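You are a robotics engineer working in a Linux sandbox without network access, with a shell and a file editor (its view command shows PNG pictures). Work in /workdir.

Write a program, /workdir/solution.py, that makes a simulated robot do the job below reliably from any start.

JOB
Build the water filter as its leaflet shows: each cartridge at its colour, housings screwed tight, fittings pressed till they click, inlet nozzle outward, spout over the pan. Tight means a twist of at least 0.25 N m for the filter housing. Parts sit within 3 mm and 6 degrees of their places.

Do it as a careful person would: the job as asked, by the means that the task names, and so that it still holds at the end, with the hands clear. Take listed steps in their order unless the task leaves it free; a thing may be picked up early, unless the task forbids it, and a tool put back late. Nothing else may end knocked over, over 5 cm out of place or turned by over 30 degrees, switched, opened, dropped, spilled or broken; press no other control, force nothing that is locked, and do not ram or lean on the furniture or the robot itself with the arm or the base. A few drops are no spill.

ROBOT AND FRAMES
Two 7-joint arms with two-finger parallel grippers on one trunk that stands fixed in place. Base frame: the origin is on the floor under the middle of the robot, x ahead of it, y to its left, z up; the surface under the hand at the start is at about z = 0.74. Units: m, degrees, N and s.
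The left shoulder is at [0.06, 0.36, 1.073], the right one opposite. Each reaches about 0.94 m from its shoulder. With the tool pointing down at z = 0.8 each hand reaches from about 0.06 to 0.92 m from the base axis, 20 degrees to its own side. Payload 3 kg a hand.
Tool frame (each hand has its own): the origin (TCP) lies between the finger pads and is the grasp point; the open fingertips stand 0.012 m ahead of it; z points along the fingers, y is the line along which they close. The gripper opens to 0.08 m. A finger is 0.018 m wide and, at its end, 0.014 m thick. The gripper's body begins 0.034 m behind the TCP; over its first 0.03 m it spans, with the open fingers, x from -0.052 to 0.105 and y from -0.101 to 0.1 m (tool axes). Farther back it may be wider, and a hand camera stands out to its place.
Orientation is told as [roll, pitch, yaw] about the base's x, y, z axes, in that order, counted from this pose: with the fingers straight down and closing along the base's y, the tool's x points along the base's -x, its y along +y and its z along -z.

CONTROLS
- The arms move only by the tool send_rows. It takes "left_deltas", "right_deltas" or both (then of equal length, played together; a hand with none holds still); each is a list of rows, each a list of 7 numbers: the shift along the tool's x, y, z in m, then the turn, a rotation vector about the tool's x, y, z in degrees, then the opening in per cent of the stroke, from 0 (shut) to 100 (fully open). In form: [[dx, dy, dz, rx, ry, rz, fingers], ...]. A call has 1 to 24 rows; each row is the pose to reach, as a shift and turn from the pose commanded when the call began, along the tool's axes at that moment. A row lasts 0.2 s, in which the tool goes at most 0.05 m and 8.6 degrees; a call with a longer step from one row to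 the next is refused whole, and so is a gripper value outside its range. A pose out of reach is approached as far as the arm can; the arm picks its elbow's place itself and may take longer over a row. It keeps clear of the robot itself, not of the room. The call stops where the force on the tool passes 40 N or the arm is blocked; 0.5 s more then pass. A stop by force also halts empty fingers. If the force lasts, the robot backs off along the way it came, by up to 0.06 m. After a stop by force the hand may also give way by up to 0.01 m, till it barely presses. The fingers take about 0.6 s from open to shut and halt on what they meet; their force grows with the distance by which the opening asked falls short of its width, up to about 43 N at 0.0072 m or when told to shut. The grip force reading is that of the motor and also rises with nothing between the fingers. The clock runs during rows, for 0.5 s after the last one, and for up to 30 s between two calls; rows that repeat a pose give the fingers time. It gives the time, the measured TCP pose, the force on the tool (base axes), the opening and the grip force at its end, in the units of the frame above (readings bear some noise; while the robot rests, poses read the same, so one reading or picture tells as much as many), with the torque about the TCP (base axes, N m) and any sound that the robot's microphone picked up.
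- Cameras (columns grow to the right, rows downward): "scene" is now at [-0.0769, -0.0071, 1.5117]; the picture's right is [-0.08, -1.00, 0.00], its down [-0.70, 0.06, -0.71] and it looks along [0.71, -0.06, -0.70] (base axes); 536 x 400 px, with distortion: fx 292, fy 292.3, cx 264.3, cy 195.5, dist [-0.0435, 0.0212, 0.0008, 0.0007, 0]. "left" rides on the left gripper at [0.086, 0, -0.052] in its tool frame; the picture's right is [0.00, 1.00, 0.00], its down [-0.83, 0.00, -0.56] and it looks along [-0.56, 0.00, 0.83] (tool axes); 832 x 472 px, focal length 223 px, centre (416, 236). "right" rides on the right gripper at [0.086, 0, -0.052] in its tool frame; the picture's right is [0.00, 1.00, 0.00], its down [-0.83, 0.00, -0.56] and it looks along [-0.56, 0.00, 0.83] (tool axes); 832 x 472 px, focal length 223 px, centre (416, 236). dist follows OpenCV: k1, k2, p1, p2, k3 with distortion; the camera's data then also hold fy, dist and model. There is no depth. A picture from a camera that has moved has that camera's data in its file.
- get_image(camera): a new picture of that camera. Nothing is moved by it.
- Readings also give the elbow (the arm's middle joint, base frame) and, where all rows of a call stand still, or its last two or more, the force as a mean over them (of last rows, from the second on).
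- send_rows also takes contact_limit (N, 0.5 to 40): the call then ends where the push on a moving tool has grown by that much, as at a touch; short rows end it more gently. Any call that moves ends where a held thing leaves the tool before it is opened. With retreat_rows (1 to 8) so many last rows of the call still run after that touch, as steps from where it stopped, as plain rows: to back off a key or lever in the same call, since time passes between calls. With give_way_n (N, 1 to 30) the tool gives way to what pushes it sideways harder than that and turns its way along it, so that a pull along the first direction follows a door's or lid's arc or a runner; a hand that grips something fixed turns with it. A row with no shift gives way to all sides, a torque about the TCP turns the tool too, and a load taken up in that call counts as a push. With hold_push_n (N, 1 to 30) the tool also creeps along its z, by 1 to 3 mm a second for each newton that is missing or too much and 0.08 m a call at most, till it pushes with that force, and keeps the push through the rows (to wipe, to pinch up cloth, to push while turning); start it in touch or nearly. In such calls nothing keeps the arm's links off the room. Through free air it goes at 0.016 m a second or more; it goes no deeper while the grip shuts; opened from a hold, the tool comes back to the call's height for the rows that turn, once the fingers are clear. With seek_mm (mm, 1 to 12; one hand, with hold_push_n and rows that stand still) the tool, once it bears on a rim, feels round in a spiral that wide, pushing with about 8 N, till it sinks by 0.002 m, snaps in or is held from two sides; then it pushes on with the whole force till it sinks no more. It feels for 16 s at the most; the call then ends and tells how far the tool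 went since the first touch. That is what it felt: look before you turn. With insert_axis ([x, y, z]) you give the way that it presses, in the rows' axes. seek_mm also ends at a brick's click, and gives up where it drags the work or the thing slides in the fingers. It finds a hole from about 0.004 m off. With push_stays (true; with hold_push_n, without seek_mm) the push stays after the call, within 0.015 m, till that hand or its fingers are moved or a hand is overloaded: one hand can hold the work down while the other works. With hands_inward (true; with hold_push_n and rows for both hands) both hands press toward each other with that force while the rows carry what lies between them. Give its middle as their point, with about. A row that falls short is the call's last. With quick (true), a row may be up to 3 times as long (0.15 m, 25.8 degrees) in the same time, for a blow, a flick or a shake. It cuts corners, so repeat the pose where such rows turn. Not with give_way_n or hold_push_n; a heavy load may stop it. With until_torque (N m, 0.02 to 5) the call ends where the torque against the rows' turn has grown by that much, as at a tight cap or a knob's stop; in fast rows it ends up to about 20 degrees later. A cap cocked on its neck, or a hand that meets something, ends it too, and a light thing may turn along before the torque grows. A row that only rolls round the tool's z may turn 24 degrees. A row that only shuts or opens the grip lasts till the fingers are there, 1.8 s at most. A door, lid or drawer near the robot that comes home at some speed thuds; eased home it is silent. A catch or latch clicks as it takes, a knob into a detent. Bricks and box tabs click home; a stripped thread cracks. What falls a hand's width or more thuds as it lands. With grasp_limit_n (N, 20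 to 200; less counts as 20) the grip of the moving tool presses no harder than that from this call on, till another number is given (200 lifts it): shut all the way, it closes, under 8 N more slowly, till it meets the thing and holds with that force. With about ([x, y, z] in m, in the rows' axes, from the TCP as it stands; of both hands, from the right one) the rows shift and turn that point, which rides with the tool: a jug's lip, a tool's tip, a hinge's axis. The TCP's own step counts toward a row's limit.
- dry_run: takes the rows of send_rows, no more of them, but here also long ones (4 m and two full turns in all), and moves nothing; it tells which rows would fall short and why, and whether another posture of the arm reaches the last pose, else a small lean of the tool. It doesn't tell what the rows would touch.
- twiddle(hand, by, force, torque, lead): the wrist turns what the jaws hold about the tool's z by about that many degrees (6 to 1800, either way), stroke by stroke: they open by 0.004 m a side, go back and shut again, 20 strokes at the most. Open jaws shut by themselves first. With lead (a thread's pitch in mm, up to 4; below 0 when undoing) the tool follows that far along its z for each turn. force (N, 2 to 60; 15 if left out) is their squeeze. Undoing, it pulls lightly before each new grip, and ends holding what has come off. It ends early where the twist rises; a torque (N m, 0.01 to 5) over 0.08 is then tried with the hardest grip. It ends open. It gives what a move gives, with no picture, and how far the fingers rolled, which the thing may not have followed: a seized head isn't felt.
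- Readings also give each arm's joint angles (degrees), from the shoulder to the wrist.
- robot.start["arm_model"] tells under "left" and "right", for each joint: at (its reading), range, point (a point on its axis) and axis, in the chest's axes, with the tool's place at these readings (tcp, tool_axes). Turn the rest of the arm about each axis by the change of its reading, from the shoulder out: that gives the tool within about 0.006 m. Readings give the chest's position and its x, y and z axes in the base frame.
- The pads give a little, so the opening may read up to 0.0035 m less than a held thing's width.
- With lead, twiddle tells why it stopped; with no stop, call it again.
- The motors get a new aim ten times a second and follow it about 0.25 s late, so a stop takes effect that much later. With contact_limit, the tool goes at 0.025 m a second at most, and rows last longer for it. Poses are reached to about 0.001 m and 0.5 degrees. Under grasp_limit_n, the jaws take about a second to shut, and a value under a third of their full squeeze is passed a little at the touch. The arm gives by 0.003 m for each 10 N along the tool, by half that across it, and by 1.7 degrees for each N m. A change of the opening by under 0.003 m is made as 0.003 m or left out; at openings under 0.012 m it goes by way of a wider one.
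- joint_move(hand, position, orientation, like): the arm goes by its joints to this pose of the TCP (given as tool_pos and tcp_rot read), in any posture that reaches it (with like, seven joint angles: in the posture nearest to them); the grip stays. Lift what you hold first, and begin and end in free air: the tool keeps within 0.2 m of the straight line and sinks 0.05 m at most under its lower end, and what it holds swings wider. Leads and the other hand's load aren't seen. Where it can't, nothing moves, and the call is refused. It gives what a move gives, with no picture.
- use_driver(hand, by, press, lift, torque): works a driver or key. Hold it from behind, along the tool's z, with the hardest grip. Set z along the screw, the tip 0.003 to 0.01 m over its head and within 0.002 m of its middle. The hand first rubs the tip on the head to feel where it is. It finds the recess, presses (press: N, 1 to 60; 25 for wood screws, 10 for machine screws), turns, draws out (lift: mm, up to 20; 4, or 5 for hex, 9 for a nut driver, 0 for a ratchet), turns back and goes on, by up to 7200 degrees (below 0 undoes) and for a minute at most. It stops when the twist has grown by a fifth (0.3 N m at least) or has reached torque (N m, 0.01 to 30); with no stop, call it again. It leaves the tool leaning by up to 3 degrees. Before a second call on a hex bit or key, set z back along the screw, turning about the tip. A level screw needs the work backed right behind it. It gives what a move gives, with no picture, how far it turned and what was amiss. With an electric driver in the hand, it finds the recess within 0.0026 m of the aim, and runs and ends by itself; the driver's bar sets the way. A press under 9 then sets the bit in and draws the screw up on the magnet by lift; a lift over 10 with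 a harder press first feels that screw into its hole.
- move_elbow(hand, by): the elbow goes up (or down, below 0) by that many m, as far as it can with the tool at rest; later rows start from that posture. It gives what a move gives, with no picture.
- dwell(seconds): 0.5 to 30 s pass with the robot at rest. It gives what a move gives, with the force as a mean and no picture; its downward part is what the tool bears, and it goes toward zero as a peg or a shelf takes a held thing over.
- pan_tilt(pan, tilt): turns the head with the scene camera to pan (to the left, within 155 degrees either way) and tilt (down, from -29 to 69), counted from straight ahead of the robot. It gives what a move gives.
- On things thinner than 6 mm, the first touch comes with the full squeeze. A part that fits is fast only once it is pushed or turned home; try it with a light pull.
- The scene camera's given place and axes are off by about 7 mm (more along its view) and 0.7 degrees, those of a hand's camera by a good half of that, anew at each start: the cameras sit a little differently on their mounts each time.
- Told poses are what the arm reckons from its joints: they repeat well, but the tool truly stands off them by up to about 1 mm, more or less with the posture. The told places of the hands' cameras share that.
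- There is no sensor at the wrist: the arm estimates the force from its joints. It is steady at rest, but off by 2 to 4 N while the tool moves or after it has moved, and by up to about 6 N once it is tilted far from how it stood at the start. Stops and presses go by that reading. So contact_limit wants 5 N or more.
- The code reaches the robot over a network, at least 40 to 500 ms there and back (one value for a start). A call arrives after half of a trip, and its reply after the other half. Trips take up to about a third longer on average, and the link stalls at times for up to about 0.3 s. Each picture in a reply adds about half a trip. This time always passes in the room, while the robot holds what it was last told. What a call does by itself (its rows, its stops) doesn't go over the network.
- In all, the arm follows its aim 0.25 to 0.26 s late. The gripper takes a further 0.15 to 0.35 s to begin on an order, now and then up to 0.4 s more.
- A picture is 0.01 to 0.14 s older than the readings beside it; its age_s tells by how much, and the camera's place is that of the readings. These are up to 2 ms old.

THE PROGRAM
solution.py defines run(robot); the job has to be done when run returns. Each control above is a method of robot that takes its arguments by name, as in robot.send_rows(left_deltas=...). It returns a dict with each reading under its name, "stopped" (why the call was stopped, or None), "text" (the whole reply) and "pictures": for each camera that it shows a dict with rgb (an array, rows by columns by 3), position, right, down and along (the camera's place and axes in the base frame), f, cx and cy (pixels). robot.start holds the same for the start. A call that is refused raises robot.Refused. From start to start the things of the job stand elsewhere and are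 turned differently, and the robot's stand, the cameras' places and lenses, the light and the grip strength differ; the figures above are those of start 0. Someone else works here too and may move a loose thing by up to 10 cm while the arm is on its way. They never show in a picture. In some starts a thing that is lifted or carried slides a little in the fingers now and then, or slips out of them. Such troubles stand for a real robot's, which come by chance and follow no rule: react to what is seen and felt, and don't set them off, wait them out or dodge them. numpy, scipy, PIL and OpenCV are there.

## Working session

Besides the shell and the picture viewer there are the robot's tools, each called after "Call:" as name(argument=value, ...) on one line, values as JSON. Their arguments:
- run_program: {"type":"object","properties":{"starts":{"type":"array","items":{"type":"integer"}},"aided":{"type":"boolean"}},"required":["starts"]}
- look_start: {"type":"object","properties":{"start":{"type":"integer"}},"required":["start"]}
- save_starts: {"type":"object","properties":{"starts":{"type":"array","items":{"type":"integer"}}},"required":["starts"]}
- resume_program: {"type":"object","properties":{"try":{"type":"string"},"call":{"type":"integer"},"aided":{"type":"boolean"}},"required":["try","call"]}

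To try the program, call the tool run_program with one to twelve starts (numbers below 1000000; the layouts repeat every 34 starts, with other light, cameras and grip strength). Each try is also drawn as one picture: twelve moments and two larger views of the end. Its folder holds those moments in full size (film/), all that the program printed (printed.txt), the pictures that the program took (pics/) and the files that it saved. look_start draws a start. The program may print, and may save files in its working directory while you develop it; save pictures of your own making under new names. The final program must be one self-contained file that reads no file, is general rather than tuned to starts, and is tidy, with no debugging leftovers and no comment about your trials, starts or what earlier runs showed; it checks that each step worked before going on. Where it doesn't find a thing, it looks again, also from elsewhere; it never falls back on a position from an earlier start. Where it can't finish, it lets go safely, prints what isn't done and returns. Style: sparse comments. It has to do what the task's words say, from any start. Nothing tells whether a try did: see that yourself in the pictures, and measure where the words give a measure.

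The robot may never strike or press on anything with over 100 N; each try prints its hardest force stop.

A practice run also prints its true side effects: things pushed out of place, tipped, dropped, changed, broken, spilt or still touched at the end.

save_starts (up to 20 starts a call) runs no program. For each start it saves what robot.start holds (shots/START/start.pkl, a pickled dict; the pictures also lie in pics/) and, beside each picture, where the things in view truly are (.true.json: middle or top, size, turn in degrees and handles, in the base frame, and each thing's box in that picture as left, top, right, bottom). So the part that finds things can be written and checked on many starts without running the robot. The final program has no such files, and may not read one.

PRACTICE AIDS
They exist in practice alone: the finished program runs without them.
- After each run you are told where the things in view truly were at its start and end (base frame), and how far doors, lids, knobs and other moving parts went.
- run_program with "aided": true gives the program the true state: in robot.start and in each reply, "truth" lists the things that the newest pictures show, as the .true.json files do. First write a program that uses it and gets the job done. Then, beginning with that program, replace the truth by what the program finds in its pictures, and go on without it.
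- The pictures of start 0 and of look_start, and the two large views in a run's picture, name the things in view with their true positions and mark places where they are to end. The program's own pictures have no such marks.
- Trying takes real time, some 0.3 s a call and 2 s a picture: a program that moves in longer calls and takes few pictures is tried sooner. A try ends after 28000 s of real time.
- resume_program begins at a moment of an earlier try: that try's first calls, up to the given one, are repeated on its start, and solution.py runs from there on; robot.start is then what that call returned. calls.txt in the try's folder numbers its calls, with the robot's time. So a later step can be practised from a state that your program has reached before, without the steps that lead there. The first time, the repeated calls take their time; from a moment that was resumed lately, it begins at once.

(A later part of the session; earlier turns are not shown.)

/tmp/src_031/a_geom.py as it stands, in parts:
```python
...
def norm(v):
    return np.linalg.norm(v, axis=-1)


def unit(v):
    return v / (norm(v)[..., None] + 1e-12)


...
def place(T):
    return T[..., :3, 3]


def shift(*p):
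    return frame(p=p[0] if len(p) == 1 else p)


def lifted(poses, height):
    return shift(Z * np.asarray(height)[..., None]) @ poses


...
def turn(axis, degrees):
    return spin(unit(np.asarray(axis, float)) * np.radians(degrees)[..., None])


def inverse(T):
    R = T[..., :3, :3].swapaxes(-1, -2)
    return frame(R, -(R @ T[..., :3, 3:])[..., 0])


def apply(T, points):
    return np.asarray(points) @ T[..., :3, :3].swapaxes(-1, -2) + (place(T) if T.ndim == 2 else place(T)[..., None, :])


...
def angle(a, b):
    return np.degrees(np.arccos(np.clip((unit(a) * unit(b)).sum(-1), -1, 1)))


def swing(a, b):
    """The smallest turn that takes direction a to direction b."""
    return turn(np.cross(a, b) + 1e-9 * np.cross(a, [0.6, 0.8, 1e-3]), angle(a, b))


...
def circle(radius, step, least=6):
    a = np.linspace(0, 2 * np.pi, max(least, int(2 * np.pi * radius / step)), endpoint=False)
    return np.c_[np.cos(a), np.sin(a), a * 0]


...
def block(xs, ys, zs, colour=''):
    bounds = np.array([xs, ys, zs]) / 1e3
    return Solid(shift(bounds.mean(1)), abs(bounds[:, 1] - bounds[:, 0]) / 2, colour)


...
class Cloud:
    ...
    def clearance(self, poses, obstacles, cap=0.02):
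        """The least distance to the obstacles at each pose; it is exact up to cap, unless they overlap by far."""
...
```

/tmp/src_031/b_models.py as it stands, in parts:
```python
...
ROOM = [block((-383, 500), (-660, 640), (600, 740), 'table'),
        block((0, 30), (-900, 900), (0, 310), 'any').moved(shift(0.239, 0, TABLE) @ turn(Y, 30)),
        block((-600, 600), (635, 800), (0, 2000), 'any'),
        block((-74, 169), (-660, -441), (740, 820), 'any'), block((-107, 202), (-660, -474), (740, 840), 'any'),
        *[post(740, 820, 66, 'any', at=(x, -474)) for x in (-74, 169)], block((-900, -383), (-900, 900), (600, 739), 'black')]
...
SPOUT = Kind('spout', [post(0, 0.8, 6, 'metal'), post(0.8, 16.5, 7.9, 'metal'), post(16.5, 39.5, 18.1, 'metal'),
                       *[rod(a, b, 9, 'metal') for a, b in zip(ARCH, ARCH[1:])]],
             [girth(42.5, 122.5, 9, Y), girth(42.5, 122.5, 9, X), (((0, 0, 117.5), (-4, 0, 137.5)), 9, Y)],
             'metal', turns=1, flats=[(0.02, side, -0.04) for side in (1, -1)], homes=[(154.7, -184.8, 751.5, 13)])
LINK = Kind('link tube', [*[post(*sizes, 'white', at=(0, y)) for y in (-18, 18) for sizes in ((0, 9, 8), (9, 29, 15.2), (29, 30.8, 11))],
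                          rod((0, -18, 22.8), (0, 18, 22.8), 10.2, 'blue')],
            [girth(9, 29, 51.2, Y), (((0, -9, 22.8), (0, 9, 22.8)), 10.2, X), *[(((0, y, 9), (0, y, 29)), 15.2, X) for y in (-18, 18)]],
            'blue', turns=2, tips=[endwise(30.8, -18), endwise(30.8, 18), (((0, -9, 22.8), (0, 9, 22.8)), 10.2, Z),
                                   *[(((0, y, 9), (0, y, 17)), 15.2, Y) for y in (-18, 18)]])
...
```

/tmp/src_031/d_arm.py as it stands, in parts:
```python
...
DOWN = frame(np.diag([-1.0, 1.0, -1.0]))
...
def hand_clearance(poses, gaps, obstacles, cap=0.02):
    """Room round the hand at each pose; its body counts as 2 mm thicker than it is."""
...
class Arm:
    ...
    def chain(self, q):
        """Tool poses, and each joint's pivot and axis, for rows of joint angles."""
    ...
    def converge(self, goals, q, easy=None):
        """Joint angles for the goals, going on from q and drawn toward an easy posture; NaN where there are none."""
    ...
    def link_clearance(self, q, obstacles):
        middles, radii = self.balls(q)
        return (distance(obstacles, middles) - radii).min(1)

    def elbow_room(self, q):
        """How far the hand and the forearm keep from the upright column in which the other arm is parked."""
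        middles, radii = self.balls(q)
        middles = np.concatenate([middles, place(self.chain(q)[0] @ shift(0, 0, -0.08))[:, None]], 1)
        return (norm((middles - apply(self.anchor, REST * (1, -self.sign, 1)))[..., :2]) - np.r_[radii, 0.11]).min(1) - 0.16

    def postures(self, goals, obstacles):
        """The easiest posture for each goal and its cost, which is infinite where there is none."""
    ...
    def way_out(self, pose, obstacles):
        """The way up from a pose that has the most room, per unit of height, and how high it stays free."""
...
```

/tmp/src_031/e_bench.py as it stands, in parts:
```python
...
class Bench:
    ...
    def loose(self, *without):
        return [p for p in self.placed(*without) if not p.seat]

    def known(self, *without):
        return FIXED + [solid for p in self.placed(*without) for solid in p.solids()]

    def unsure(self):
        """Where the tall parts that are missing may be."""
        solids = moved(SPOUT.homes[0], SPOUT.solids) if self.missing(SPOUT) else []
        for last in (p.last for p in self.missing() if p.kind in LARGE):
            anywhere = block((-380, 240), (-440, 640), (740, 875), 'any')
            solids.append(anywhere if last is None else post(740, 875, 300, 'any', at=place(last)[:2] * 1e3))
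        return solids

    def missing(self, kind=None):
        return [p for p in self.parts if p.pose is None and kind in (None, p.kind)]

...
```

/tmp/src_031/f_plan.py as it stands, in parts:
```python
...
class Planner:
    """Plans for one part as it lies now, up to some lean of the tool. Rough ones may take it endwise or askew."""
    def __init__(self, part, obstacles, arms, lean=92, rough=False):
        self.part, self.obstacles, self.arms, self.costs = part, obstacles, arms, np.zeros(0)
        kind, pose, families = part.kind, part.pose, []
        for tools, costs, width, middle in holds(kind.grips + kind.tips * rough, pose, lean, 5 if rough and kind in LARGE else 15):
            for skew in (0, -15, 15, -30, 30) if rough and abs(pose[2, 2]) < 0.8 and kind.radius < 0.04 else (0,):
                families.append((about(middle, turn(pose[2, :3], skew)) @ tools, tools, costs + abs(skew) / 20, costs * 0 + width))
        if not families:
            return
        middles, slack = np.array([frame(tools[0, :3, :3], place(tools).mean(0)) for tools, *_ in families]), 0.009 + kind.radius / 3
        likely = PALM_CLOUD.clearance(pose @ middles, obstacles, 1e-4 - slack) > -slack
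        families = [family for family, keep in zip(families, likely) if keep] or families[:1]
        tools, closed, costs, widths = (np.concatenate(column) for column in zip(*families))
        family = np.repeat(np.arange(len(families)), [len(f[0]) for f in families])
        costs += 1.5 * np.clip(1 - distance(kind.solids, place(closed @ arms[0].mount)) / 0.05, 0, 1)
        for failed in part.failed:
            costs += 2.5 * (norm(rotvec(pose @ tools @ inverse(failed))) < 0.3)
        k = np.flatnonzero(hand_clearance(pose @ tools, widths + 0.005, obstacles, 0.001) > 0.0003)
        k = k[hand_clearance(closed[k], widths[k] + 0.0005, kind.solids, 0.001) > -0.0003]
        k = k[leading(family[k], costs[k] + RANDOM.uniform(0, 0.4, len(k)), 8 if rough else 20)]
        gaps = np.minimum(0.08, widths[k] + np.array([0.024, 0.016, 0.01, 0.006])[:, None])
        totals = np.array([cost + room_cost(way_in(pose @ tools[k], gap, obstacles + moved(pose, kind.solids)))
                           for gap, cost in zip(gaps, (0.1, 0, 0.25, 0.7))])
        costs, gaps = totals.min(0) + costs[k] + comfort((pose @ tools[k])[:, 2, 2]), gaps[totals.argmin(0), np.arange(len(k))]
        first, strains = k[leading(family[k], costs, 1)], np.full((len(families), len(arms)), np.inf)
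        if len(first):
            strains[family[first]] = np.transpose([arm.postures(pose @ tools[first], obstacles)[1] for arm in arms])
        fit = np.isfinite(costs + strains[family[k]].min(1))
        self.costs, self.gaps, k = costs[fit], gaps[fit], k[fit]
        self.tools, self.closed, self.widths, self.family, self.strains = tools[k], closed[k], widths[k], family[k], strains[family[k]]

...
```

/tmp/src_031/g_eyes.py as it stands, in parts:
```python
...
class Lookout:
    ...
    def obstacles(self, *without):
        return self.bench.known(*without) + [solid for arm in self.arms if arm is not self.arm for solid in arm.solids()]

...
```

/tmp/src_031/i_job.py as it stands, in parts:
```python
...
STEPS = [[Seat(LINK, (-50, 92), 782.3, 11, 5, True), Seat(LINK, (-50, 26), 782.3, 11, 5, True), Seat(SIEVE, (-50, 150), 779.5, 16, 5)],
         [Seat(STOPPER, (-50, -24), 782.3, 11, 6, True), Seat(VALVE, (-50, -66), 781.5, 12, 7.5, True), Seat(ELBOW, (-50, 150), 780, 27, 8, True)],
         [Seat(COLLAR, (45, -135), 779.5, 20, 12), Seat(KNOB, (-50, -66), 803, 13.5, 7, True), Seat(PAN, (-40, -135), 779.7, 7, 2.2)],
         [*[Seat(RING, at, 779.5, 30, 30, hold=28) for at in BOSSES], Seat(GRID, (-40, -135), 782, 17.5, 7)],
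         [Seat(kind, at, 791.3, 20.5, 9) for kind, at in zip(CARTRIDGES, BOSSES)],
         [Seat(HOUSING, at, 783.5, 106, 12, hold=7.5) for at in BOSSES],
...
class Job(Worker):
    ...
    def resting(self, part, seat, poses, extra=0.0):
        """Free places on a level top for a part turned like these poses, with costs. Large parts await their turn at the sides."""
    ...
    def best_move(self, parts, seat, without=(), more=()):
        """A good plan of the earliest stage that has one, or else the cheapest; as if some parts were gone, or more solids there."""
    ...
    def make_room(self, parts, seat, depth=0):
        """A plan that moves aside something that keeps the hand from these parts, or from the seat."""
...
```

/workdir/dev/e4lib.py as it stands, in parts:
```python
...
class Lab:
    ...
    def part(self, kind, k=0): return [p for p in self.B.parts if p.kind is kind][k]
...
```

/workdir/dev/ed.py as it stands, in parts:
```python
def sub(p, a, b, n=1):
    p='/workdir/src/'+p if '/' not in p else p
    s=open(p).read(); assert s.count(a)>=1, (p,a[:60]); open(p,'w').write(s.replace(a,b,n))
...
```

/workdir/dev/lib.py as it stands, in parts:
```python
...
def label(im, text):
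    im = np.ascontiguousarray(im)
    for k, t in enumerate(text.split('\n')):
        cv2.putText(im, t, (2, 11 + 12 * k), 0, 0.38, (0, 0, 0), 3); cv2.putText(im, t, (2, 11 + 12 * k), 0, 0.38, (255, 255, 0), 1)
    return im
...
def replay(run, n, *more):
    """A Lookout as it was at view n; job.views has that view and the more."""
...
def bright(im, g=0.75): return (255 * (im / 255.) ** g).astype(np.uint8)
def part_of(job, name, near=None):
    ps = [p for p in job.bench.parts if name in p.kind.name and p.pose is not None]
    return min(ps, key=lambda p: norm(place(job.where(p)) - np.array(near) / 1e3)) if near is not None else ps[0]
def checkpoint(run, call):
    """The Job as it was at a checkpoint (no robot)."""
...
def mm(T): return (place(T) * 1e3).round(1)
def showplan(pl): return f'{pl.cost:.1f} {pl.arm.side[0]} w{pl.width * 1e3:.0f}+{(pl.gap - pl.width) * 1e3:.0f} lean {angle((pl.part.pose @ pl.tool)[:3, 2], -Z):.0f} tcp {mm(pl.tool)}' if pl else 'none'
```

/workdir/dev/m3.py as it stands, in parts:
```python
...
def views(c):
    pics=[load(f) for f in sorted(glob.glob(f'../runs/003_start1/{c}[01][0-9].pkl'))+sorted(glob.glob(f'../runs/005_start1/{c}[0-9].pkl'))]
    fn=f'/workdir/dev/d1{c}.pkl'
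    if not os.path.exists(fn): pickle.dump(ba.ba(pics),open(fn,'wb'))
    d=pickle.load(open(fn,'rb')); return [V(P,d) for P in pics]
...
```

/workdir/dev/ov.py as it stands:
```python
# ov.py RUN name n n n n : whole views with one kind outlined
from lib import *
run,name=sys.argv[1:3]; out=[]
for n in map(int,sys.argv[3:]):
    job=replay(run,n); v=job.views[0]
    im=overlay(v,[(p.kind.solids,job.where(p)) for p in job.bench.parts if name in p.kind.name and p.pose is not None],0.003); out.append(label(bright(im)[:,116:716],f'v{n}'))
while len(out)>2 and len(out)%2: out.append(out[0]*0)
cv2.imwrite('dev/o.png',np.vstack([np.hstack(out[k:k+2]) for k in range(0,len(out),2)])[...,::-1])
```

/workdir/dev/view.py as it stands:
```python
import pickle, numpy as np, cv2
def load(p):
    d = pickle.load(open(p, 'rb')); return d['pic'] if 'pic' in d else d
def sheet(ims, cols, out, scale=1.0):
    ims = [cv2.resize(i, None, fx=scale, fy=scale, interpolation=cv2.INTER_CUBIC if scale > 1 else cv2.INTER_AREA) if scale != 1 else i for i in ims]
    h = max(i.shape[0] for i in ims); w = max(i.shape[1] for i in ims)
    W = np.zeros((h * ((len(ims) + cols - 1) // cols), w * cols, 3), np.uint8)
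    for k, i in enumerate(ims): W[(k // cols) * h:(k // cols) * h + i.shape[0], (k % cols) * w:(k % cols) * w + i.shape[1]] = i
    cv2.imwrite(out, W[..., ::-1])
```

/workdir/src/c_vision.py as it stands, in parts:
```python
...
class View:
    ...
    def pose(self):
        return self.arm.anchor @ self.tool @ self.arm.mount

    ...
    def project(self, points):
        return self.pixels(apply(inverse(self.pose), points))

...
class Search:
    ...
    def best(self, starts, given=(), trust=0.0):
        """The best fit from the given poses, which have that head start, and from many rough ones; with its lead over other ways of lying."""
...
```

```bash
cd /workdir; cat src/d_arm.py
```

```text
# The arms.

DOWN = frame(np.diag([-1.0, 1.0, -1.0]))
EASY = np.radians([0, 20, 0, 100, 0, 60, -45])
REST = np.array([0.3, 0.36, 1.15])
PALM_CLOUD = Cloud(PALM, 0.01)
FINGER_CLOUD = Cloud(fingers(0)[4:], 0.004)


class Trouble(Exception):
    """A step didn't go as it should."""


def hand_clearance(poses, gaps, obstacles, cap=0.02):
    """Room round the hand at each pose; its body counts as 2 mm thicker than it is."""
    room = PALM_CLOUD.clearance(poses, obstacles, cap + 0.002) - 0.002
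    free = room > min(cap, 0) - 0.002
    out = np.broadcast_to(shift(np.multiply.outer(gaps, Y / 2)), poses.shape)[free]
    sides = np.array([poses[free] @ out, poses[free] @ turn(Z, 180) @ out])
    room[free] = np.minimum(room[free], FINGER_CLOUD.clearance(sides, obstacles, cap).reshape(2, -1).min(0))
    return room


class Arm:
    """One arm. Its anchor turns the poses it tells into the frame of the filter's base, and its datum is that anchor as calibrated.

    Its mount is the camera's pose on the tool.
    """

    def __init__(self, robot, side):
        self.robot, self.side, self.sign = robot, side, 1 if side == 'left' else -1
        model, picture = robot.start['arm_model'][side], robot.start['pictures'][side]
        chest = frame(np.array(robot.start['chest axes']).T, robot.start['chest position'])
        self.zero, self.limits = np.radians(model['at']), np.radians(model['range']).T
        self.limits[0, 3] = np.radians(30)
        self.pivots, self.axes = apply(chest, model['point']), unit(np.array(model['axis']) @ chest[:3, :3].T)
        self.tool = chest @ frame(np.array(model['tool_axes']).T, model['tcp'])
        self.read(robot.start)
        u, _, v = np.linalg.svd(np.c_[picture['right'], picture['down'], picture['along']])
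        self.anchor = self.datum = SAME
        self.mount, self.balance = inverse(self.told) @ frame(u @ v, picture['position']), np.ones(3)
        self.aim, self.opening, self.load, self.width, self.clicks = self.told, self.gap, None, 0.0, 0

    @property
    def pose(self):
        return self.anchor @ self.told

    def read(self, reply):
        get = lambda name: np.array(reply[f'{self.side}_{name}'])
        self.told = frame(Rotation.from_euler('xyz', get('tcp_rot'), degrees=True).as_matrix(), get('tool_pos')) @ DOWN
        self.gap, self.q = float(get('finger_gap')), np.radians(get('joint angles'))
        self.stopped, self.text = reply['stopped'], reply['text']

    def chain(self, q):
        """Tool poses, and each joint's pivot and axis, for rows of joint angles."""
        T, pivots, axes = self.anchor, [], []
        for pivot, axis, change in zip(self.pivots, self.axes, (q - self.zero).T):
            K = np.cross(np.eye(3), axis)
            R = np.eye(3) + np.sin(change)[:, None, None] * K + (1 - np.cos(change))[:, None, None] * (K @ K)
            T = T @ frame(R, pivot - R @ pivot)
            pivots.append(T[:, :3, :3] @ pivot + place(T))
            axes.append(T[:, :3, :3] @ axis)
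        return T @ self.tool, np.stack(pivots, 1), np.stack(axes, 1)

    def strain(self, q, easy=EASY):
        """How awkward postures are, and the slope of that."""
        weight = np.array([0.15, 0.1, 0.4, 0.1, 0.1, 0.1, 0.02])
        over = q - np.clip(q, self.limits[0] + 0.45, self.limits[1] - 0.45)
        return (weight * (q - easy) ** 2 + 6 * over ** 2).sum(-1), 2 * weight * (q - easy) + 12 * over

    def converge(self, goals, q, easy=None):
        """Joint angles for the goals, going on from q and drawn toward an easy posture; NaN where there are none."""
        q, free = np.array(np.broadcast_to(q, (len(goals), 7))), np.ones(7)
        for k in range(15 if easy is None else 40):
            tool, pivots, axes = self.chain(q)
            error = np.c_[place(goals) - place(tool), 0.3 * rotvec(goals @ inverse(tool))]
            J = np.concatenate([np.cross(axes, place(tool)[:, None] - pivots), 0.3 * axes], 2) * free[..., None]
            pull = -0.25 * self.strain(q, easy)[1] if k < 30 and easy is not None else 0 * q
            rest = error - (pull[:, None] @ J)[:, 0]
            step = pull + (J @ np.linalg.solve(J.swapaxes(1, 2) @ J + 2e-4 * np.eye(6), rest[..., None]))[..., 0]
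            wanted = q + step / np.maximum(1, abs(step).max(1, keepdims=True) / 0.35)
            q = np.clip(wanted, *self.limits + [[0.1], [-0.1]])
            free = q == wanted
        return np.where(norm(error)[:, None] < 0.001, q, np.nan)

    def balls(self, q):
        """Middles and radii of balls that cover the forearm and the wrist."""
        _, pivots, axes = self.chain(q)
        wrist, (forearm, across, down) = pivots[:, 5], -self.sign * axes[:, 4:].swapaxes(0, 1)
        wrist = wrist + across * ((pivots[:, 6] - wrist) * across).sum(1, keepdims=True)
        head = pivots[:, 6] + down * ((wrist - pivots[:, 6]) * down).sum(1, keepdims=True)
        balls = [(pivots[:, 3], 0.11), *[(head + down * t, 0.047) for t in (-0.04, 0, 0.03)], ((head + wrist) / 2, 0.052),
                 *[(wrist + across * t, 0.054) for t in (-0.015, 0.02, 0.055, 0.085)],
                 *[(wrist - forearm * t + across * side, r) for t, side, r in
                   ((0.05, 0.083, 0.05), (0.1, 0.075, 0.048), (0.15, 0.055, 0.05), (0.2, 0.015, 0.064), (0.25, 0, 0.064), (0.31, 0, 0.07))]]
        return np.stack([middle for middle, _ in balls], 1), np.array([radius for _, radius in balls])

    def link_clearance(self, q, obstacles):
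        middles, radii = self.balls(q)
        return (distance(obstacles, middles) - radii).min(1)

    def elbow_room(self, q):
        """How far the hand and the forearm keep from the upright column in which the other arm is parked."""
        middles, radii = self.balls(q)
        middles = np.concatenate([middles, place(self.chain(q)[0] @ shift(0, 0, -0.08))[:, None]], 1)
        return (norm((middles - apply(self.anchor, REST * (1, -self.sign, 1)))[..., :2]) - np.r_[radii, 0.11]).min(1) - 0.16

    def postures(self, goals, obstacles):
        """The easiest posture for each goal and its cost, which is infinite where there is none."""
        seeds = np.radians([[0, 20, 0, 100, j5, 60, j7] for j5, j7 in ((0, -45), (60, -160), (-60, 70), (60, 70), (-60, -160))])
        best, least, left = np.zeros((len(goals), 7)), np.full(len(goals), np.inf), np.arange(len(goals))
        for elbow in (0, -1, 1):
            easy = EASY + np.eye(7)[2] * elbow
            q = self.converge(np.repeat(goals[left], len(seeds), 0), np.tile(seeds, (len(left), 1)), easy)
            found, q = np.isfinite(q[:, 0]), np.nan_to_num(q)
            room = np.minimum(self.link_clearance(q, obstacles), self.elbow_room(q))
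            cost = np.where(found & (room > 0.003), self.strain(q)[0] + np.clip(1 - room / 0.02, 0, 1), np.inf)
            k = cost.reshape(len(left), -1).argmin(1) + np.arange(len(left)) * len(seeds)
            best[left], least[left] = q[k], cost[k]
            left = left[np.isinf(cost[k]) & found.reshape(len(left), -1).any(1)]
            if not len(left):
                break
        return best, least + self.crossing(goals)

    def crossing(self, goals):
        """The cost of reaching across the chest."""
        x, y, _ = place(inverse(self.anchor) @ goals).T
        return 4 * (np.maximum(-self.sign * y - 0.05, 0) / 0.15 * np.clip((0.62 - x) / 0.2, 0, 1)) ** 2

    def clearance(self, poses, obstacles, cap=0.02):
        room = hand_clearance(poses, max(self.gap, self.opening), obstacles, cap)
        if self.load:
            room = np.minimum(room, self.load.kind.cloud.clearance(poses @ self.load.pose, obstacles, cap))
        return room

    def call(self, control, aim=None, **arguments):
        """Use a control and keep track of the commanded pose, of clicks and of the load; True if the arm got there."""
        try:
            self.read(getattr(self.robot, control)(**arguments))
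        except self.robot.Refused as refusal:
            raise Trouble(f'{control} was refused: {refusal}')
        arrived = not self.stopped and 'out of reach' not in self.text
        self.aim = aim if arrived and aim is not None else self.told
        heard = ' '.join(line for line in self.text.splitlines() if line.startswith('heard'))
        self.clicks += heard.count('snap') + heard.count('click') - heard.count('pop')
        if self.load and ('left the tool' in (self.stopped or '') or self.gap < self.width / 2):
            self.let_go().lose()
            raise Trouble('the part slipped out of the fingers')
        return arrived

    def hold(self, part, pose):
        self.load, self.width, part.pose, part.held = part, self.gap, pose, True

    def let_go(self):
        part, self.load = self.load, None
        part.pose, part.held = self.pose @ part.pose, False
        return part

    def slide(self, goal, step=0.02, **options):
        """Go straight to the goal, by that far a row; True if nothing stopped the arm."""
        start, goal = self.aim, inverse(self.anchor) @ goal
        n = int(max(norm(place(goal) - place(start)) / step, norm(rotvec(goal @ inverse(start))) / 0.1)) + 1
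        for poses in np.array_split(between(start, goal, np.arange(1, n + 1) / n), (n + 23) // 24):
            steps = inverse(self.aim) @ poses
            rows = np.c_[place(steps), np.degrees(rotvec(steps)), np.full(len(steps), min(100, self.opening / 0.0008))]
            if not self.call('send_rows', poses[-1], **{self.side + '_deltas': rows.tolist()}, **options):
                return False
        return True

    def glide(self, goal, obstacles):
        """Go straight to the goal: briskly in free air, and feeling for a touch where room is short."""
        poses = between(self.pose, goal, np.linspace(0, 1, int(norm(place(goal) - place(self.pose)) / 0.004) + 2))
        tight = ndimage.maximum_filter1d(self.clearance(poses, obstacles, 0.006) < 0.005, 3)[1:]
        for k in np.flatnonzero(np.r_[tight[1:] != tight[:-1], True]):
            if not self.slide(poses[k + 1], **({'step': 0.003, 'contact_limit': 9} if tight[k] else {})):
                raise Trouble(f'the arm was stopped on its way: {self.stopped}')

    def lower(self, goal, force):
        """Go down toward the goal, and past it, till the push reaches the force; how far above the goal that is."""
        end = lifted(goal, -0.005 - force * 0.00035)
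        self.slide(end, max(0.0008, norm(place(end) - place(self.anchor @ self.aim)) / 23.5), contact_limit=force)
        return self.pose[2, 3] - goal[2, 3]

    def grip(self, opening):
        self.opening = opening
        self.slide(self.anchor @ self.aim)

    def look(self):
        self.call('dwell', self.aim, seconds=0.5)
        return View(self, self.robot.get_image(camera=self.side)['pictures'][self.side])

    def way_out(self, pose, obstacles):
        """The way up from a pose that has the most room, per unit of height, and how high it stays free."""
        rises = np.arange(0, 0.3, 0.008)
        ways = np.array([Z, Z - X * 0.4, Z - X, Z + Y * 0.5, Z - Y * 0.5, Z - X * 0.7 + Y, Z - X * 0.7 - Y, Z + X * 0.4])
        rooms = []
        for way in ways:
            rooms.append(self.clearance(shift(np.outer(rises, way)) @ pose, obstacles, 0.008))
            if rooms[-1].min() >= min(0.006, rooms[-1][0] - 0.001):
                return way, np.inf
        k = np.argmax([room[1:].min() for room in rooms])
        tight = rooms[k] < min(0.0005, rooms[k][0] - 0.001)
        return ways[k], pose[2, 3] + rises[tight][0] - 0.008 if tight.any() else np.inf

    def route(self, goal, q, obstacles, least):
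        """Poses and postures that lead to the goal through free air, above the least height but no higher than need be.

        The first and the last leg are straight; the joints turn evenly in those between.
        """
        ends, postures = np.array([self.pose, goal]), np.array([self.q, q])
        ways, ceilings = (np.array(x) for x in zip(*[self.way_out(end, obstacles) for end in ends]))
        tight = min(0.008, self.link_clearance(postures, obstacles).min() - 0.005)
        heights = sorted([0, *np.arange(0.8, 1.07, 0.02), 1.1, 1.15], key=lambda height: (height < least, abs(height - least)))
        for back, height in [(0, h) for h in heights] + list(itertools.product((0.1, 0.2, 0.3), (0.96, 1.02, 1.08, 1.15))):
            raised = shift(ways * np.maximum(np.minimum(height, ceilings) - ends[:, 2, 3], 0)[:, None]) @ ends
            over = self.converge(raised, postures)
            if np.isnan(over).any():
                raised = shift(-0.4 * np.maximum(raised[:, 2, 3] - ends[:, 2, 3], 0)[:, None] * X) @ raised
                over = self.converge(raised, postures)
                legs = np.vstack([between(a, b, np.linspace(0.1, 1, 20)) for a, b in zip(ends, raised)])
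                if np.isnan(over).any() or self.clearance(legs, obstacles).min() < 0.004:
                    continue
            drawn = self.converge(shift(-np.clip(raised[:, 0, 3] + 0.2, 0, back)[:, None] * X) @ raised, over)
            stops = np.array([over[0], *drawn[np.isfinite(drawn[:, 0]) & (back > 0)], over[1]])
            path = np.vstack([np.linspace(a, b, int(abs(b - a).max() / 0.025) + 2) for a, b in zip(stops, stops[1:])])
            poses = self.chain(path)[0]
            near = norm(place(poses)[:, None] - place(raised)) + 0.1 * norm(rotvec(poses[:, None] @ inverse(raised)))
            if self.link_clearance(path, obstacles).min() > tight and \
                    (self.clearance(poses, obstacles) >= np.minimum(0.004 + 0.3 * near.min(1), 0.014)).all():
                return raised, stops
        return None, None

    def rise(self, obstacles, height=0.93):
        way, ceiling = self.way_out(self.pose, obstacles)
        if min(height, ceiling) > self.pose[2, 3] + 0.002:
            self.glide(shift(way * (min(height, ceiling) - self.pose[2, 3])) @ self.pose, obstacles)

    def escape(self, obstacles):
        """Rise; where that seems to be barred or is stopped, feel for a way up. Then draw away from the other arm."""
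        with contextlib.suppress(Trouble):
            self.rise(obstacles)
        for way in (Z, unit(Z - self.pose[:3, 2]), unit(Z - X), Z):
            if self.pose[2, 3] < 0.9:
                self.slide(shift(way * min(0.92 - self.pose[2, 3], 0.2)) @ self.pose, 0.005, contact_limit=7)
        if self.elbow_room(self.q[None])[0] < 0.02:
            self.glide(shift(0, 0.12 * self.sign, 0) @ self.pose, obstacles)

    def fly(self, goal, q, obstacles, least=0.0):
        """Go to the place from which a straight leg leads down to the goal; False if there is no way."""
        raised, stops = self.route(goal, q, obstacles, least)
        if raised is None:
            return False
        if norm(place(raised[0]) - place(self.pose)) > 0.002:
            self.glide(raised[0], obstacles)
        path = [p for a, b in zip(stops, stops[1:]) if abs(b - a).max() > 0.02
                for p in np.linspace(a, b, int(abs(b - a).max() / 1.2) + 2)[1:]] or stops[-1:]
        for pose, like in zip([*self.chain(np.array(path))[0][:-1], raised[1]], path):
            told = inverse(self.anchor) @ pose
            orientation = Rotation.from_matrix((told @ DOWN)[:3, :3]).as_euler('xyz', degrees=True)
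            if not self.call('joint_move', told, hand=self.side, position=place(told).tolist(),
                             orientation=orientation.tolist(), like=np.degrees(like).tolist()):
                raise Trouble(f'the arm was stopped on its way: {self.stopped}')
        return True

    def reach(self, goals, costs, obstacles, height=0.0):
        """Go to that height above the cheapest of the goals that the arm can get to; which one that is."""
        ranked = np.argsort(costs)[:min(480, np.isfinite(costs).sum())]
        for order in (ranked[k:k + 60] for k in range(0, len(ranked), 60)):
            q, strain = self.postures(goals[order], obstacles)
            q = self.converge(lifted(goals[order], height), q)
            totals = np.nan_to_num(costs[order] + 0.5 * strain + 0.1 * abs(q - self.q).max(1), nan=np.inf, posinf=np.inf)
            for k in np.argsort(totals)[:min(3, np.isfinite(totals).sum())]:
                goal = lifted(goals[order[k]], height)
                if self.fly(goal, q[k], obstacles):
                    if norm(place(goal) - place(self.pose)) > 0.002:
                        self.glide(goal, obstacles)
                    return order[k]
        raise Trouble('the place is out of reach')

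    def solids(self):
        """The arm, roughly, as an obstacle for the other one."""
        pivots = self.chain(self.q[None])[1][0] * 1e3
        joints = [pivots[0], pivots[3], pivots[5], pivots[6]]
        return moved(self.pose, PALM + fingers(self.gap)) + [rod(a, b, 150, 'any') for a, b in zip(joints, joints[1:])]
```

```bash
cd /workdir; cat > dev/t20.py <<'E'
from lib import *
job=checkpoint('031_start26',1001); a=job.arm; obs=job.obstacles()
print(np.degrees(a.q).round(0), np.degrees(a.limits).round(0), mm(a.pose), mm(a.chain(a.q[None])[0][0]))
print(a.converge(a.pose[None],a.q), a.link_clearance(a.q[None],obs), a.elbow_room(a.q[None]), a.clearance(a.pose[None],obs), a.clearance(a.pose[None],job.bench.unsure()), a.link_clearance(a.q[None],job.bench.unsure()))
print([ (p.kind.name, p.last is not None and mm(p.last)) for p in job.bench.missing()])
print(a.way_out(a.pose,obs), a.way_out(a.pose,obs+job.bench.unsure()))
print(a.converge(lifted(a.pose,np.arange(0,0.25,0.02)),a.q)[:,3])
E
dev/py dev/t20.py
```

```text
[ -12.   48.   37.   82.  -75.   55. -208.] [[-164.  -99. -164.   30. -164.  -33. -209.]
 [ 164.   99.  164.  174.  164.  179.  119.]] [199.  277.  929.5] [199.  277.  929.4]
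[[nan nan nan nan nan nan nan]] [0.101] [0.413] [0.02] [0.02] [0.141]
[('filter housing', array([223.7, 300. , 767.9]))]
(array([0., 0., 1.]), inf) (array([0., 0., 1.]), inf)
[nan nan nan nan nan nan nan nan nan nan nan nan nan]
```

```bash
cd /workdir; cat > dev/x1.py <<'E'
from ed import sub, span
sub('d_arm.py', """        q, free = np.array(np.broadcast_to(q, (len(goals), 7))), np.ones(7)
""", """        q, free = np.array(np.broadcast_to(q, (len(goals), 7))), np.ones(7)
        limits = np.minimum(q, self.limits[0] + 0.1), np.maximum(q, self.limits[1] - 0.1)
""")
sub('d_arm.py', "np.clip(wanted, *self.limits + [[0.1], [-0.1]])", "np.clip(wanted, *limits)")
E
dev/py dev/x1.py; dev/py dev/t20.py | tail -5
cat > dev/t21.py <<'E'
from lib import *
import sys
job=checkpoint('031_start23',105); p=min([p for p in job.bench.loose() if p.kind is LINK],key=lambda p:p.pose[0,3]*-1); print(mm(p.pose),p.pose[:3,:3])
for a in job.arms: print(a.side, (apply(a.anchor,a.pivots[0])*1e3).round(), norm(apply(a.anchor,a.pivots[0])-place(p.pose)))
st=pickle.load(open('/workdir/runs/031_start23/ck0105.pkl','rb'))['start']; print(st['arm_model']['left']['range'], st['arm_model']['left']['point'], st['arm_model']['left']['tcp'])
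a=job.arms[0]; S=apply(a.anchor,a.pivots[0])
# reach envelope: how near must the TCP be for given lean/roll
d=unit((place(p.pose)-S)*(1,1,0))
for j4 in (30,22):
  a.limits[0,3]=np.radians(j4)
  for lean in (20,30,40,50,60,70):
    row=[]
    for roll in (0,45,90,135,180):
        R=swing(-Z,unit(d*np.sin(np.radians(lean))-Z*np.cos(np.radians(lean))))@turn(Z,np.degrees(np.arctan2(d[1],d[0]))+roll)@DOWN
        backs=np.arange(-0.02,0.08,0.002); G=shift(place(p.pose)-d*backs[:,None])@R
        q,c=a.postures(G,[ROOM[0]]); ok=np.isfinite(c); row.append(round(backs[ok].min()*1e3) if ok.any() else None)
    print(j4,lean,row)
E
dev/py dev/t21.py; dev/py dev/ov.py 031_start23 link 4 5 22 23
```

```text
 [ 164.   99.  164.  174.  164.  179.  119.]] [199.  277.  929.5] [199.  277.  929.4]
[[-0.209  0.849  0.645  1.433 -1.314  0.969 -3.627]] [0.101] [0.413] [0.02] [0.02] [0.141]
[('filter housing', array([223.7, 300. , 767.9]))]
(array([0., 0., 1.]), inf) (array([0., 0., 1.]), inf)
[1.433 1.426   nan   nan   nan   nan   nan   nan   nan   nan   nan   nan   nan]
[212.1 104.2 747.6] [[-0.    -0.593 -0.805]
 [ 0.    -0.805  0.593]
 [-1.    -0.     0.   ]]
left [-618.  416. 1074.] 0.944698500754632
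right [-619. -304. 1074.] 0.9815240492091193
[[-164.0, 164.0], [-99.0, 99.0], [-164.0, 164.0], [6.0, 174.0], [-164.0, 164.0], [-33.0, 179.0], [-209.0, 119.0]] [[0.06, 0.36, 0.0], [0.06, 0.36, 0.0], [0.0619, 0.3596, 0.316], [0.1406, 0.3348, 0.3155], [0.4976, 0.2223, 0.1965], [0.4976, 0.2223, 0.1965], [0.5815, 0.1958, 0.0895]] [0.5814, 0.1958, -0.0105]
30 20 [36, 36, 36, 50, 36]
30 30 [16, 16, 16, 24, 16]
30 40 [4, 4, 4, 12, 4]
30 50 [4, 4, 4, 6, 4]
30 60 [30, 32, 32, 32, 24]
30 70 [None, None, None, None, None]
22 20 [32, 32, 32, 50, 32]
22 30 [14, 14, 14, 24, 14]
22 40 [4, 4, 4, 12, 2]
22 50 [2, 2, 2, 6, 2]
22 60 [30, 30, 30, 30, 24]
22 70 [None, None, None, None, None]
```

View /workdir/dev/o.png

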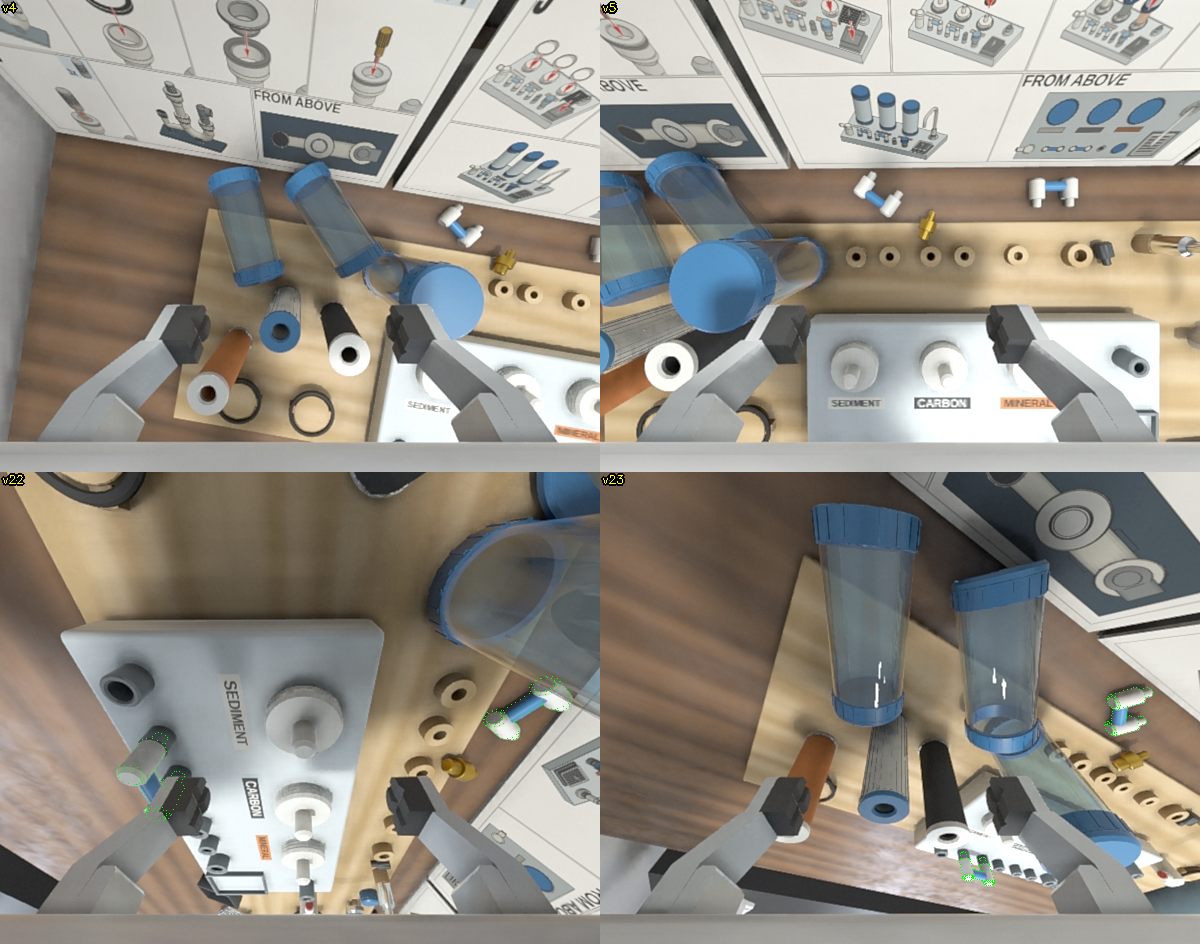

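```bash
cd /workdir; cat > dev/x1.py <<'E'
from ed import sub, span
sub('d_arm.py', """    def crossing(self, goals):
""", """    def spare_reach(self, goals):
        \"\"\"How much farther the wrist could go than each goal needs at the least.\"\"\"
        tool, pivots, _ = (x[0] for x in self.chain((self.limits[0] + 0.1)[None]))
        wrist, shoulder = apply(inverse(tool), pivots[5]), apply(inverse(goals), pivots[:1])[:, 0]
        return norm(pivots[5] - pivots[0]) - np.hypot(norm(shoulder[:, :2]) - norm(wrist[:2]), shoulder[:, 2] - wrist[2])

    def crossing(self, goals):
""")
sub('f_plan.py', """        k = np.flatnonzero(hand_clearance(pose @ tools, widths + 0.005, obstacles, 0.001) > 0.0003)
""", """        spare = np.max([arm.spare_reach(pose @ tools) for arm in arms], 0)
        costs += np.clip(1 - spare / 0.006, 0, 1)
        k = np.flatnonzero(spare > 0.0005)
        k = k[hand_clearance(pose @ tools[k], widths[k] + 0.005, obstacles, 0.001) > 0.0003]
""")
E
dev/py dev/x1.py
cat > dev/t21.py <<'E'
from lib import *
import sys
S=[s for st in STEPS for s in st]
for run,ck,name,near,si in (('031_start23',105,'link',(212,104,747),1),('031_start22',363,'stopper',None,3),('031_start21',283,'sieve',None,2)):
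    job=checkpoint(run,ck); p=part_of(job,name,near); seat=S[si]; print(run,mm(p.pose))
    t=time.time(); pl=job.best_move([p],seat); print(' best',showplan(pl),'%.1fs'%(time.time()-t))
    t=time.time(); pl=job.best_move([p],seat,job.bench.loose()); print(' alone',showplan(pl),'%.1fs'%(time.time()-t))
    t=time.time(); pl=job.make_room([p],seat); print(' room',pl and pl.part.kind.name,pl and mm(pl.part.pose),showplan(pl),'%.1fs'%(time.time()-t))
E
dev/py dev/t21.py
```

```text
031_start23 [212.1 104.2 747.6]
 best none 0.8s
 alone 17.6 l w51+16 lean 30 tcp [-8.   7.  15.7] 1.2s
 room tap valve [176.1  50.8 757.7] 13.2 r w32+16 lean 30 tcp [ 8.   2.8 -1. ] 8.2s
031_start22 [ 206.5 -240.5  747.7]
 best none 1.7s
 alone 5.6 r w16+16 lean 45 tcp [7.7 2.  9.9] 0.6s
 room None None none 10.1s
031_start21 [   8.8 -432.6  747. ]
 best none 1.3s
 alone none 0.9s
 room None None none 1.1s
```

```bash
cd /workdir; cat > dev/t22.py <<'E'
from lib import *
S=[s for st in STEPS for s in st]
job=checkpoint('031_start22',363); p=[p for p in job.bench.parts if p.kind is SPOUT][0]; seat=S[3]; print(mm(p.pose),np.degrees(np.arctan2(p.pose[1,0],p.pose[0,0])))
st=part_of(job,'stopper')
for o in sorted(job.bench.loose(st),key=lambda o:norm(place(o.pose)-place(st.pose)))[:6]:
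    print(o.kind.name,mm(o.pose),showplan(job.best_move([st],seat,[o])))
kind,up=p.kind,p.pose[2,:3]
poses=np.array([swing(unit(side),Z) for side in kind.flats]); extra=3*abs(poses[:,2,2])+3*(poses[:,2,1]>0)
T,c=job.resting(p,seat,poses,extra); print(len(T),np.unique(mm(T)[:,:2],axis=0))
P=Planner(p,job.bench.known(p),job.arms); print(len(P.costs))
for f in np.unique(P.family):
    k=np.flatnonzero(P.family==f); k=k[P.costs[k].argmin()]; W=p.pose@P.tools[k]; print(f,round(P.costs[k],1),'lean %.0f'%angle(W[:3,2],-Z),'z axis',P.tools[k][:3,2].round(2),'y',P.tools[k][:3,1].round(2),mm(P.tools[k]),P.strains[k].round(1))
print(showplan(P.best(T,c)))
E
dev/py dev/t22.py;  dev/py dev/ov.py 031_start22 spout 9 10 59 60
```

```text
[ 152.4 -186.5  829.9] 10.403358084974094
tap valve [ 195.  -197.   749.8] none
spout [ 152.4 -186.5  829.9] 5.9 r w16+10 lean 38 tcp [9.7 2.5 8.1]
spout collar [ 135.5 -330.   762.5] none
inlet elbow [  50.2 -250.   769. ] none
tap knob [ 124.3 -405.8  757.5] none
sealing ring [  50.3 -365.2  760. ] none
267 [[-230. -360.]
 [-230. -300.]
 [-230.  480.]
 [-160.  480.]]
199
4 3.8 lean 17 z axis [ 0.26  0.   -0.97] y [0. 1. 0.] [ 2.   0.  46.5] [inf 0.1]
5 1.8 lean 3 z axis [ 0.  0. -1.] y [0. 1. 0.] [ 2.   0.  41.8] [inf 0.2]
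18 1.0 lean 3 z axis [-0.  0. -1.] y [ 0. -1.  0.] [ 2.   0.  41.8] [inf 0.3]
19 3.4 lean 17 z axis [ 0.26  0.   -0.97] y [ 0. -1.  0.] [ 2.   0.  51.3] [inf 0.2]
32 0.9 lean 32 z axis [ 0.    0.5  -0.87] y [1. 0. 0.] [ 0. -6.  4.] [inf 0.4]
41 1.3 lean 32 z axis [ 0.    0.5  -0.87] y [-1.  0.  0.] [ 0.  -6.  27.6] [inf 0.2]
53 4.0 lean 44 z axis [ 0.66  0.   -0.75] y [0. 1. 0.] [-5.2  0.  64.8] [inf 0.2]
54 2.3 lean 29 z axis [ 0.44  0.   -0.9 ] y [0. 1. 0.] [-3.6  0.  56.9] [inf 0.1]
55 1.6 lean 14 z axis [ 0.2   0.   -0.98] y [0. 1. 0.] [-3.6  0.  56.9] [inf 0.1]
56 1.2 lean 2 z axis [-0.06  0.   -1.  ] y [0. 1. 0.] [-5.5  0.  56.5] [inf 0.4]
69 0.9 lean 2 z axis [-0.06  0.   -1.  ] y [ 0. -1.  0.] [-4.   0.  48.6] [inf 0.5]
70 1.0 lean 14 z axis [ 0.2   0.   -0.98] y [ 0. -1.  0.] [-1.2  0.  55.3] [inf 0.2]
71 2.4 lean 29 z axis [ 0.44  0.   -0.9 ] y [ 0. -1.  0.] [-2.8  0.  63.2] [inf 0.2]
none
```

View /workdir/dev/o.png

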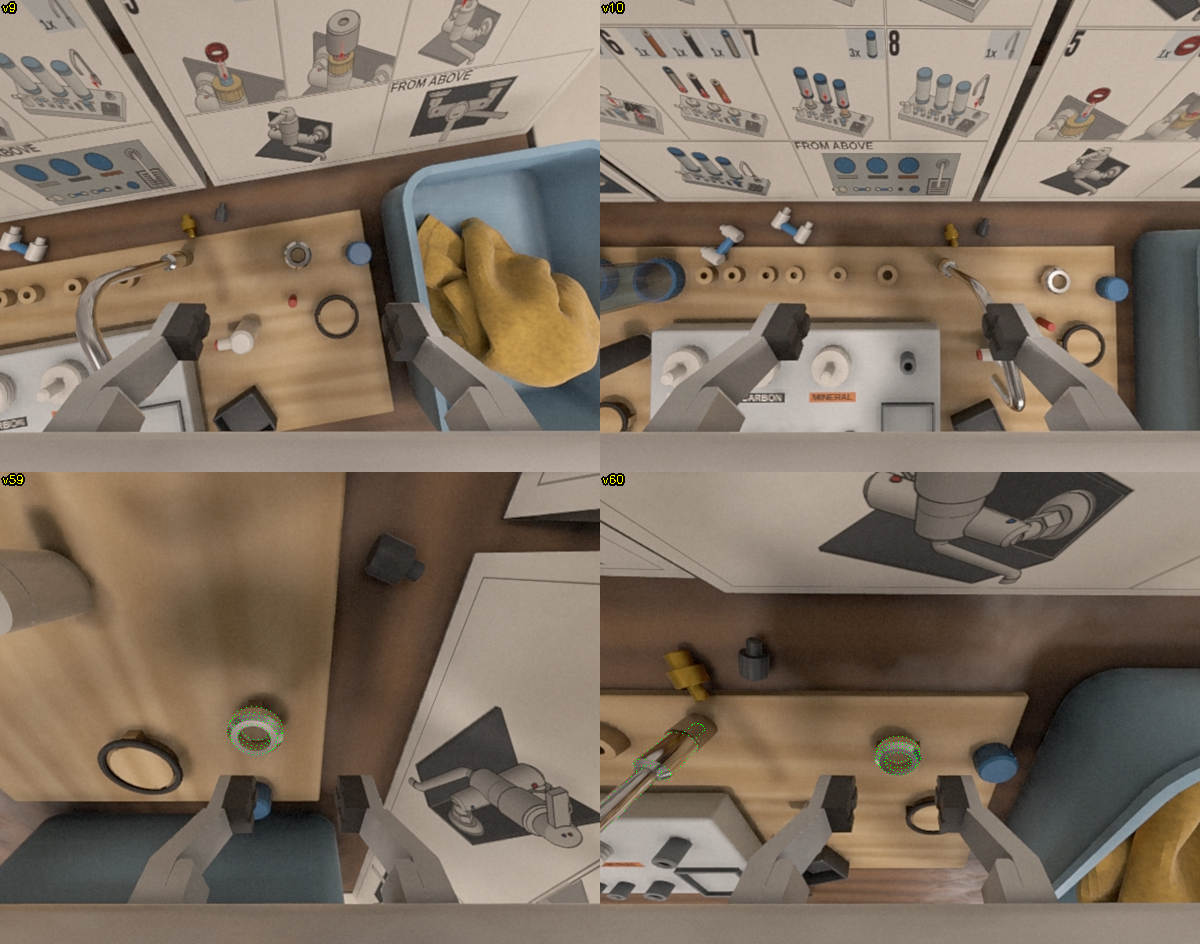

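```bash
cd /workdir; cat > dev/t23.py <<'E'
from lib import *
out=[]
B=[block((-74,169),(-660,-447),(740,812),'any'),block((-74,169),(-660,-441),(811,818),'any')]
for n in (38,45,47,44,49,50):
    job=replay('031_start21',n); v=job.views[0]; im=bright(v.rgb)
    for y,z,c in ((-447,740,(0,255,0)),(-441,818,(255,0,0)),(-441,811,(255,255,0)),(-421,749,(0,255,255))):
        P=np.array([(x,y,z) for x in np.arange(-80,170,4.)])/1e3; P=P[apply(inverse(v.pose),P)[:,2]>0.01]
        for u in v.project(P): cv2.circle(im,tuple(np.round(u).astype(int).tolist()),0,c,-1)
    c=v.project(np.array([[0.009,-0.44,0.77]]))[0].astype(int); c=np.clip(c,(130,130),(832-130,472-130))
    out.append(label(cv2.resize(im[c[1]-130:c[1]+130,c[0]-130:c[0]+130],(400,400),interpolation=cv2.INTER_CUBIC),f'v{n} {mm(v.pose)}'))
cv2.imwrite('dev/o.png',np.vstack([np.hstack(out[:3]),np.hstack(out[3:])])[...,::-1])
E
dev/py dev/t23.py
```

```text
(no output)
```

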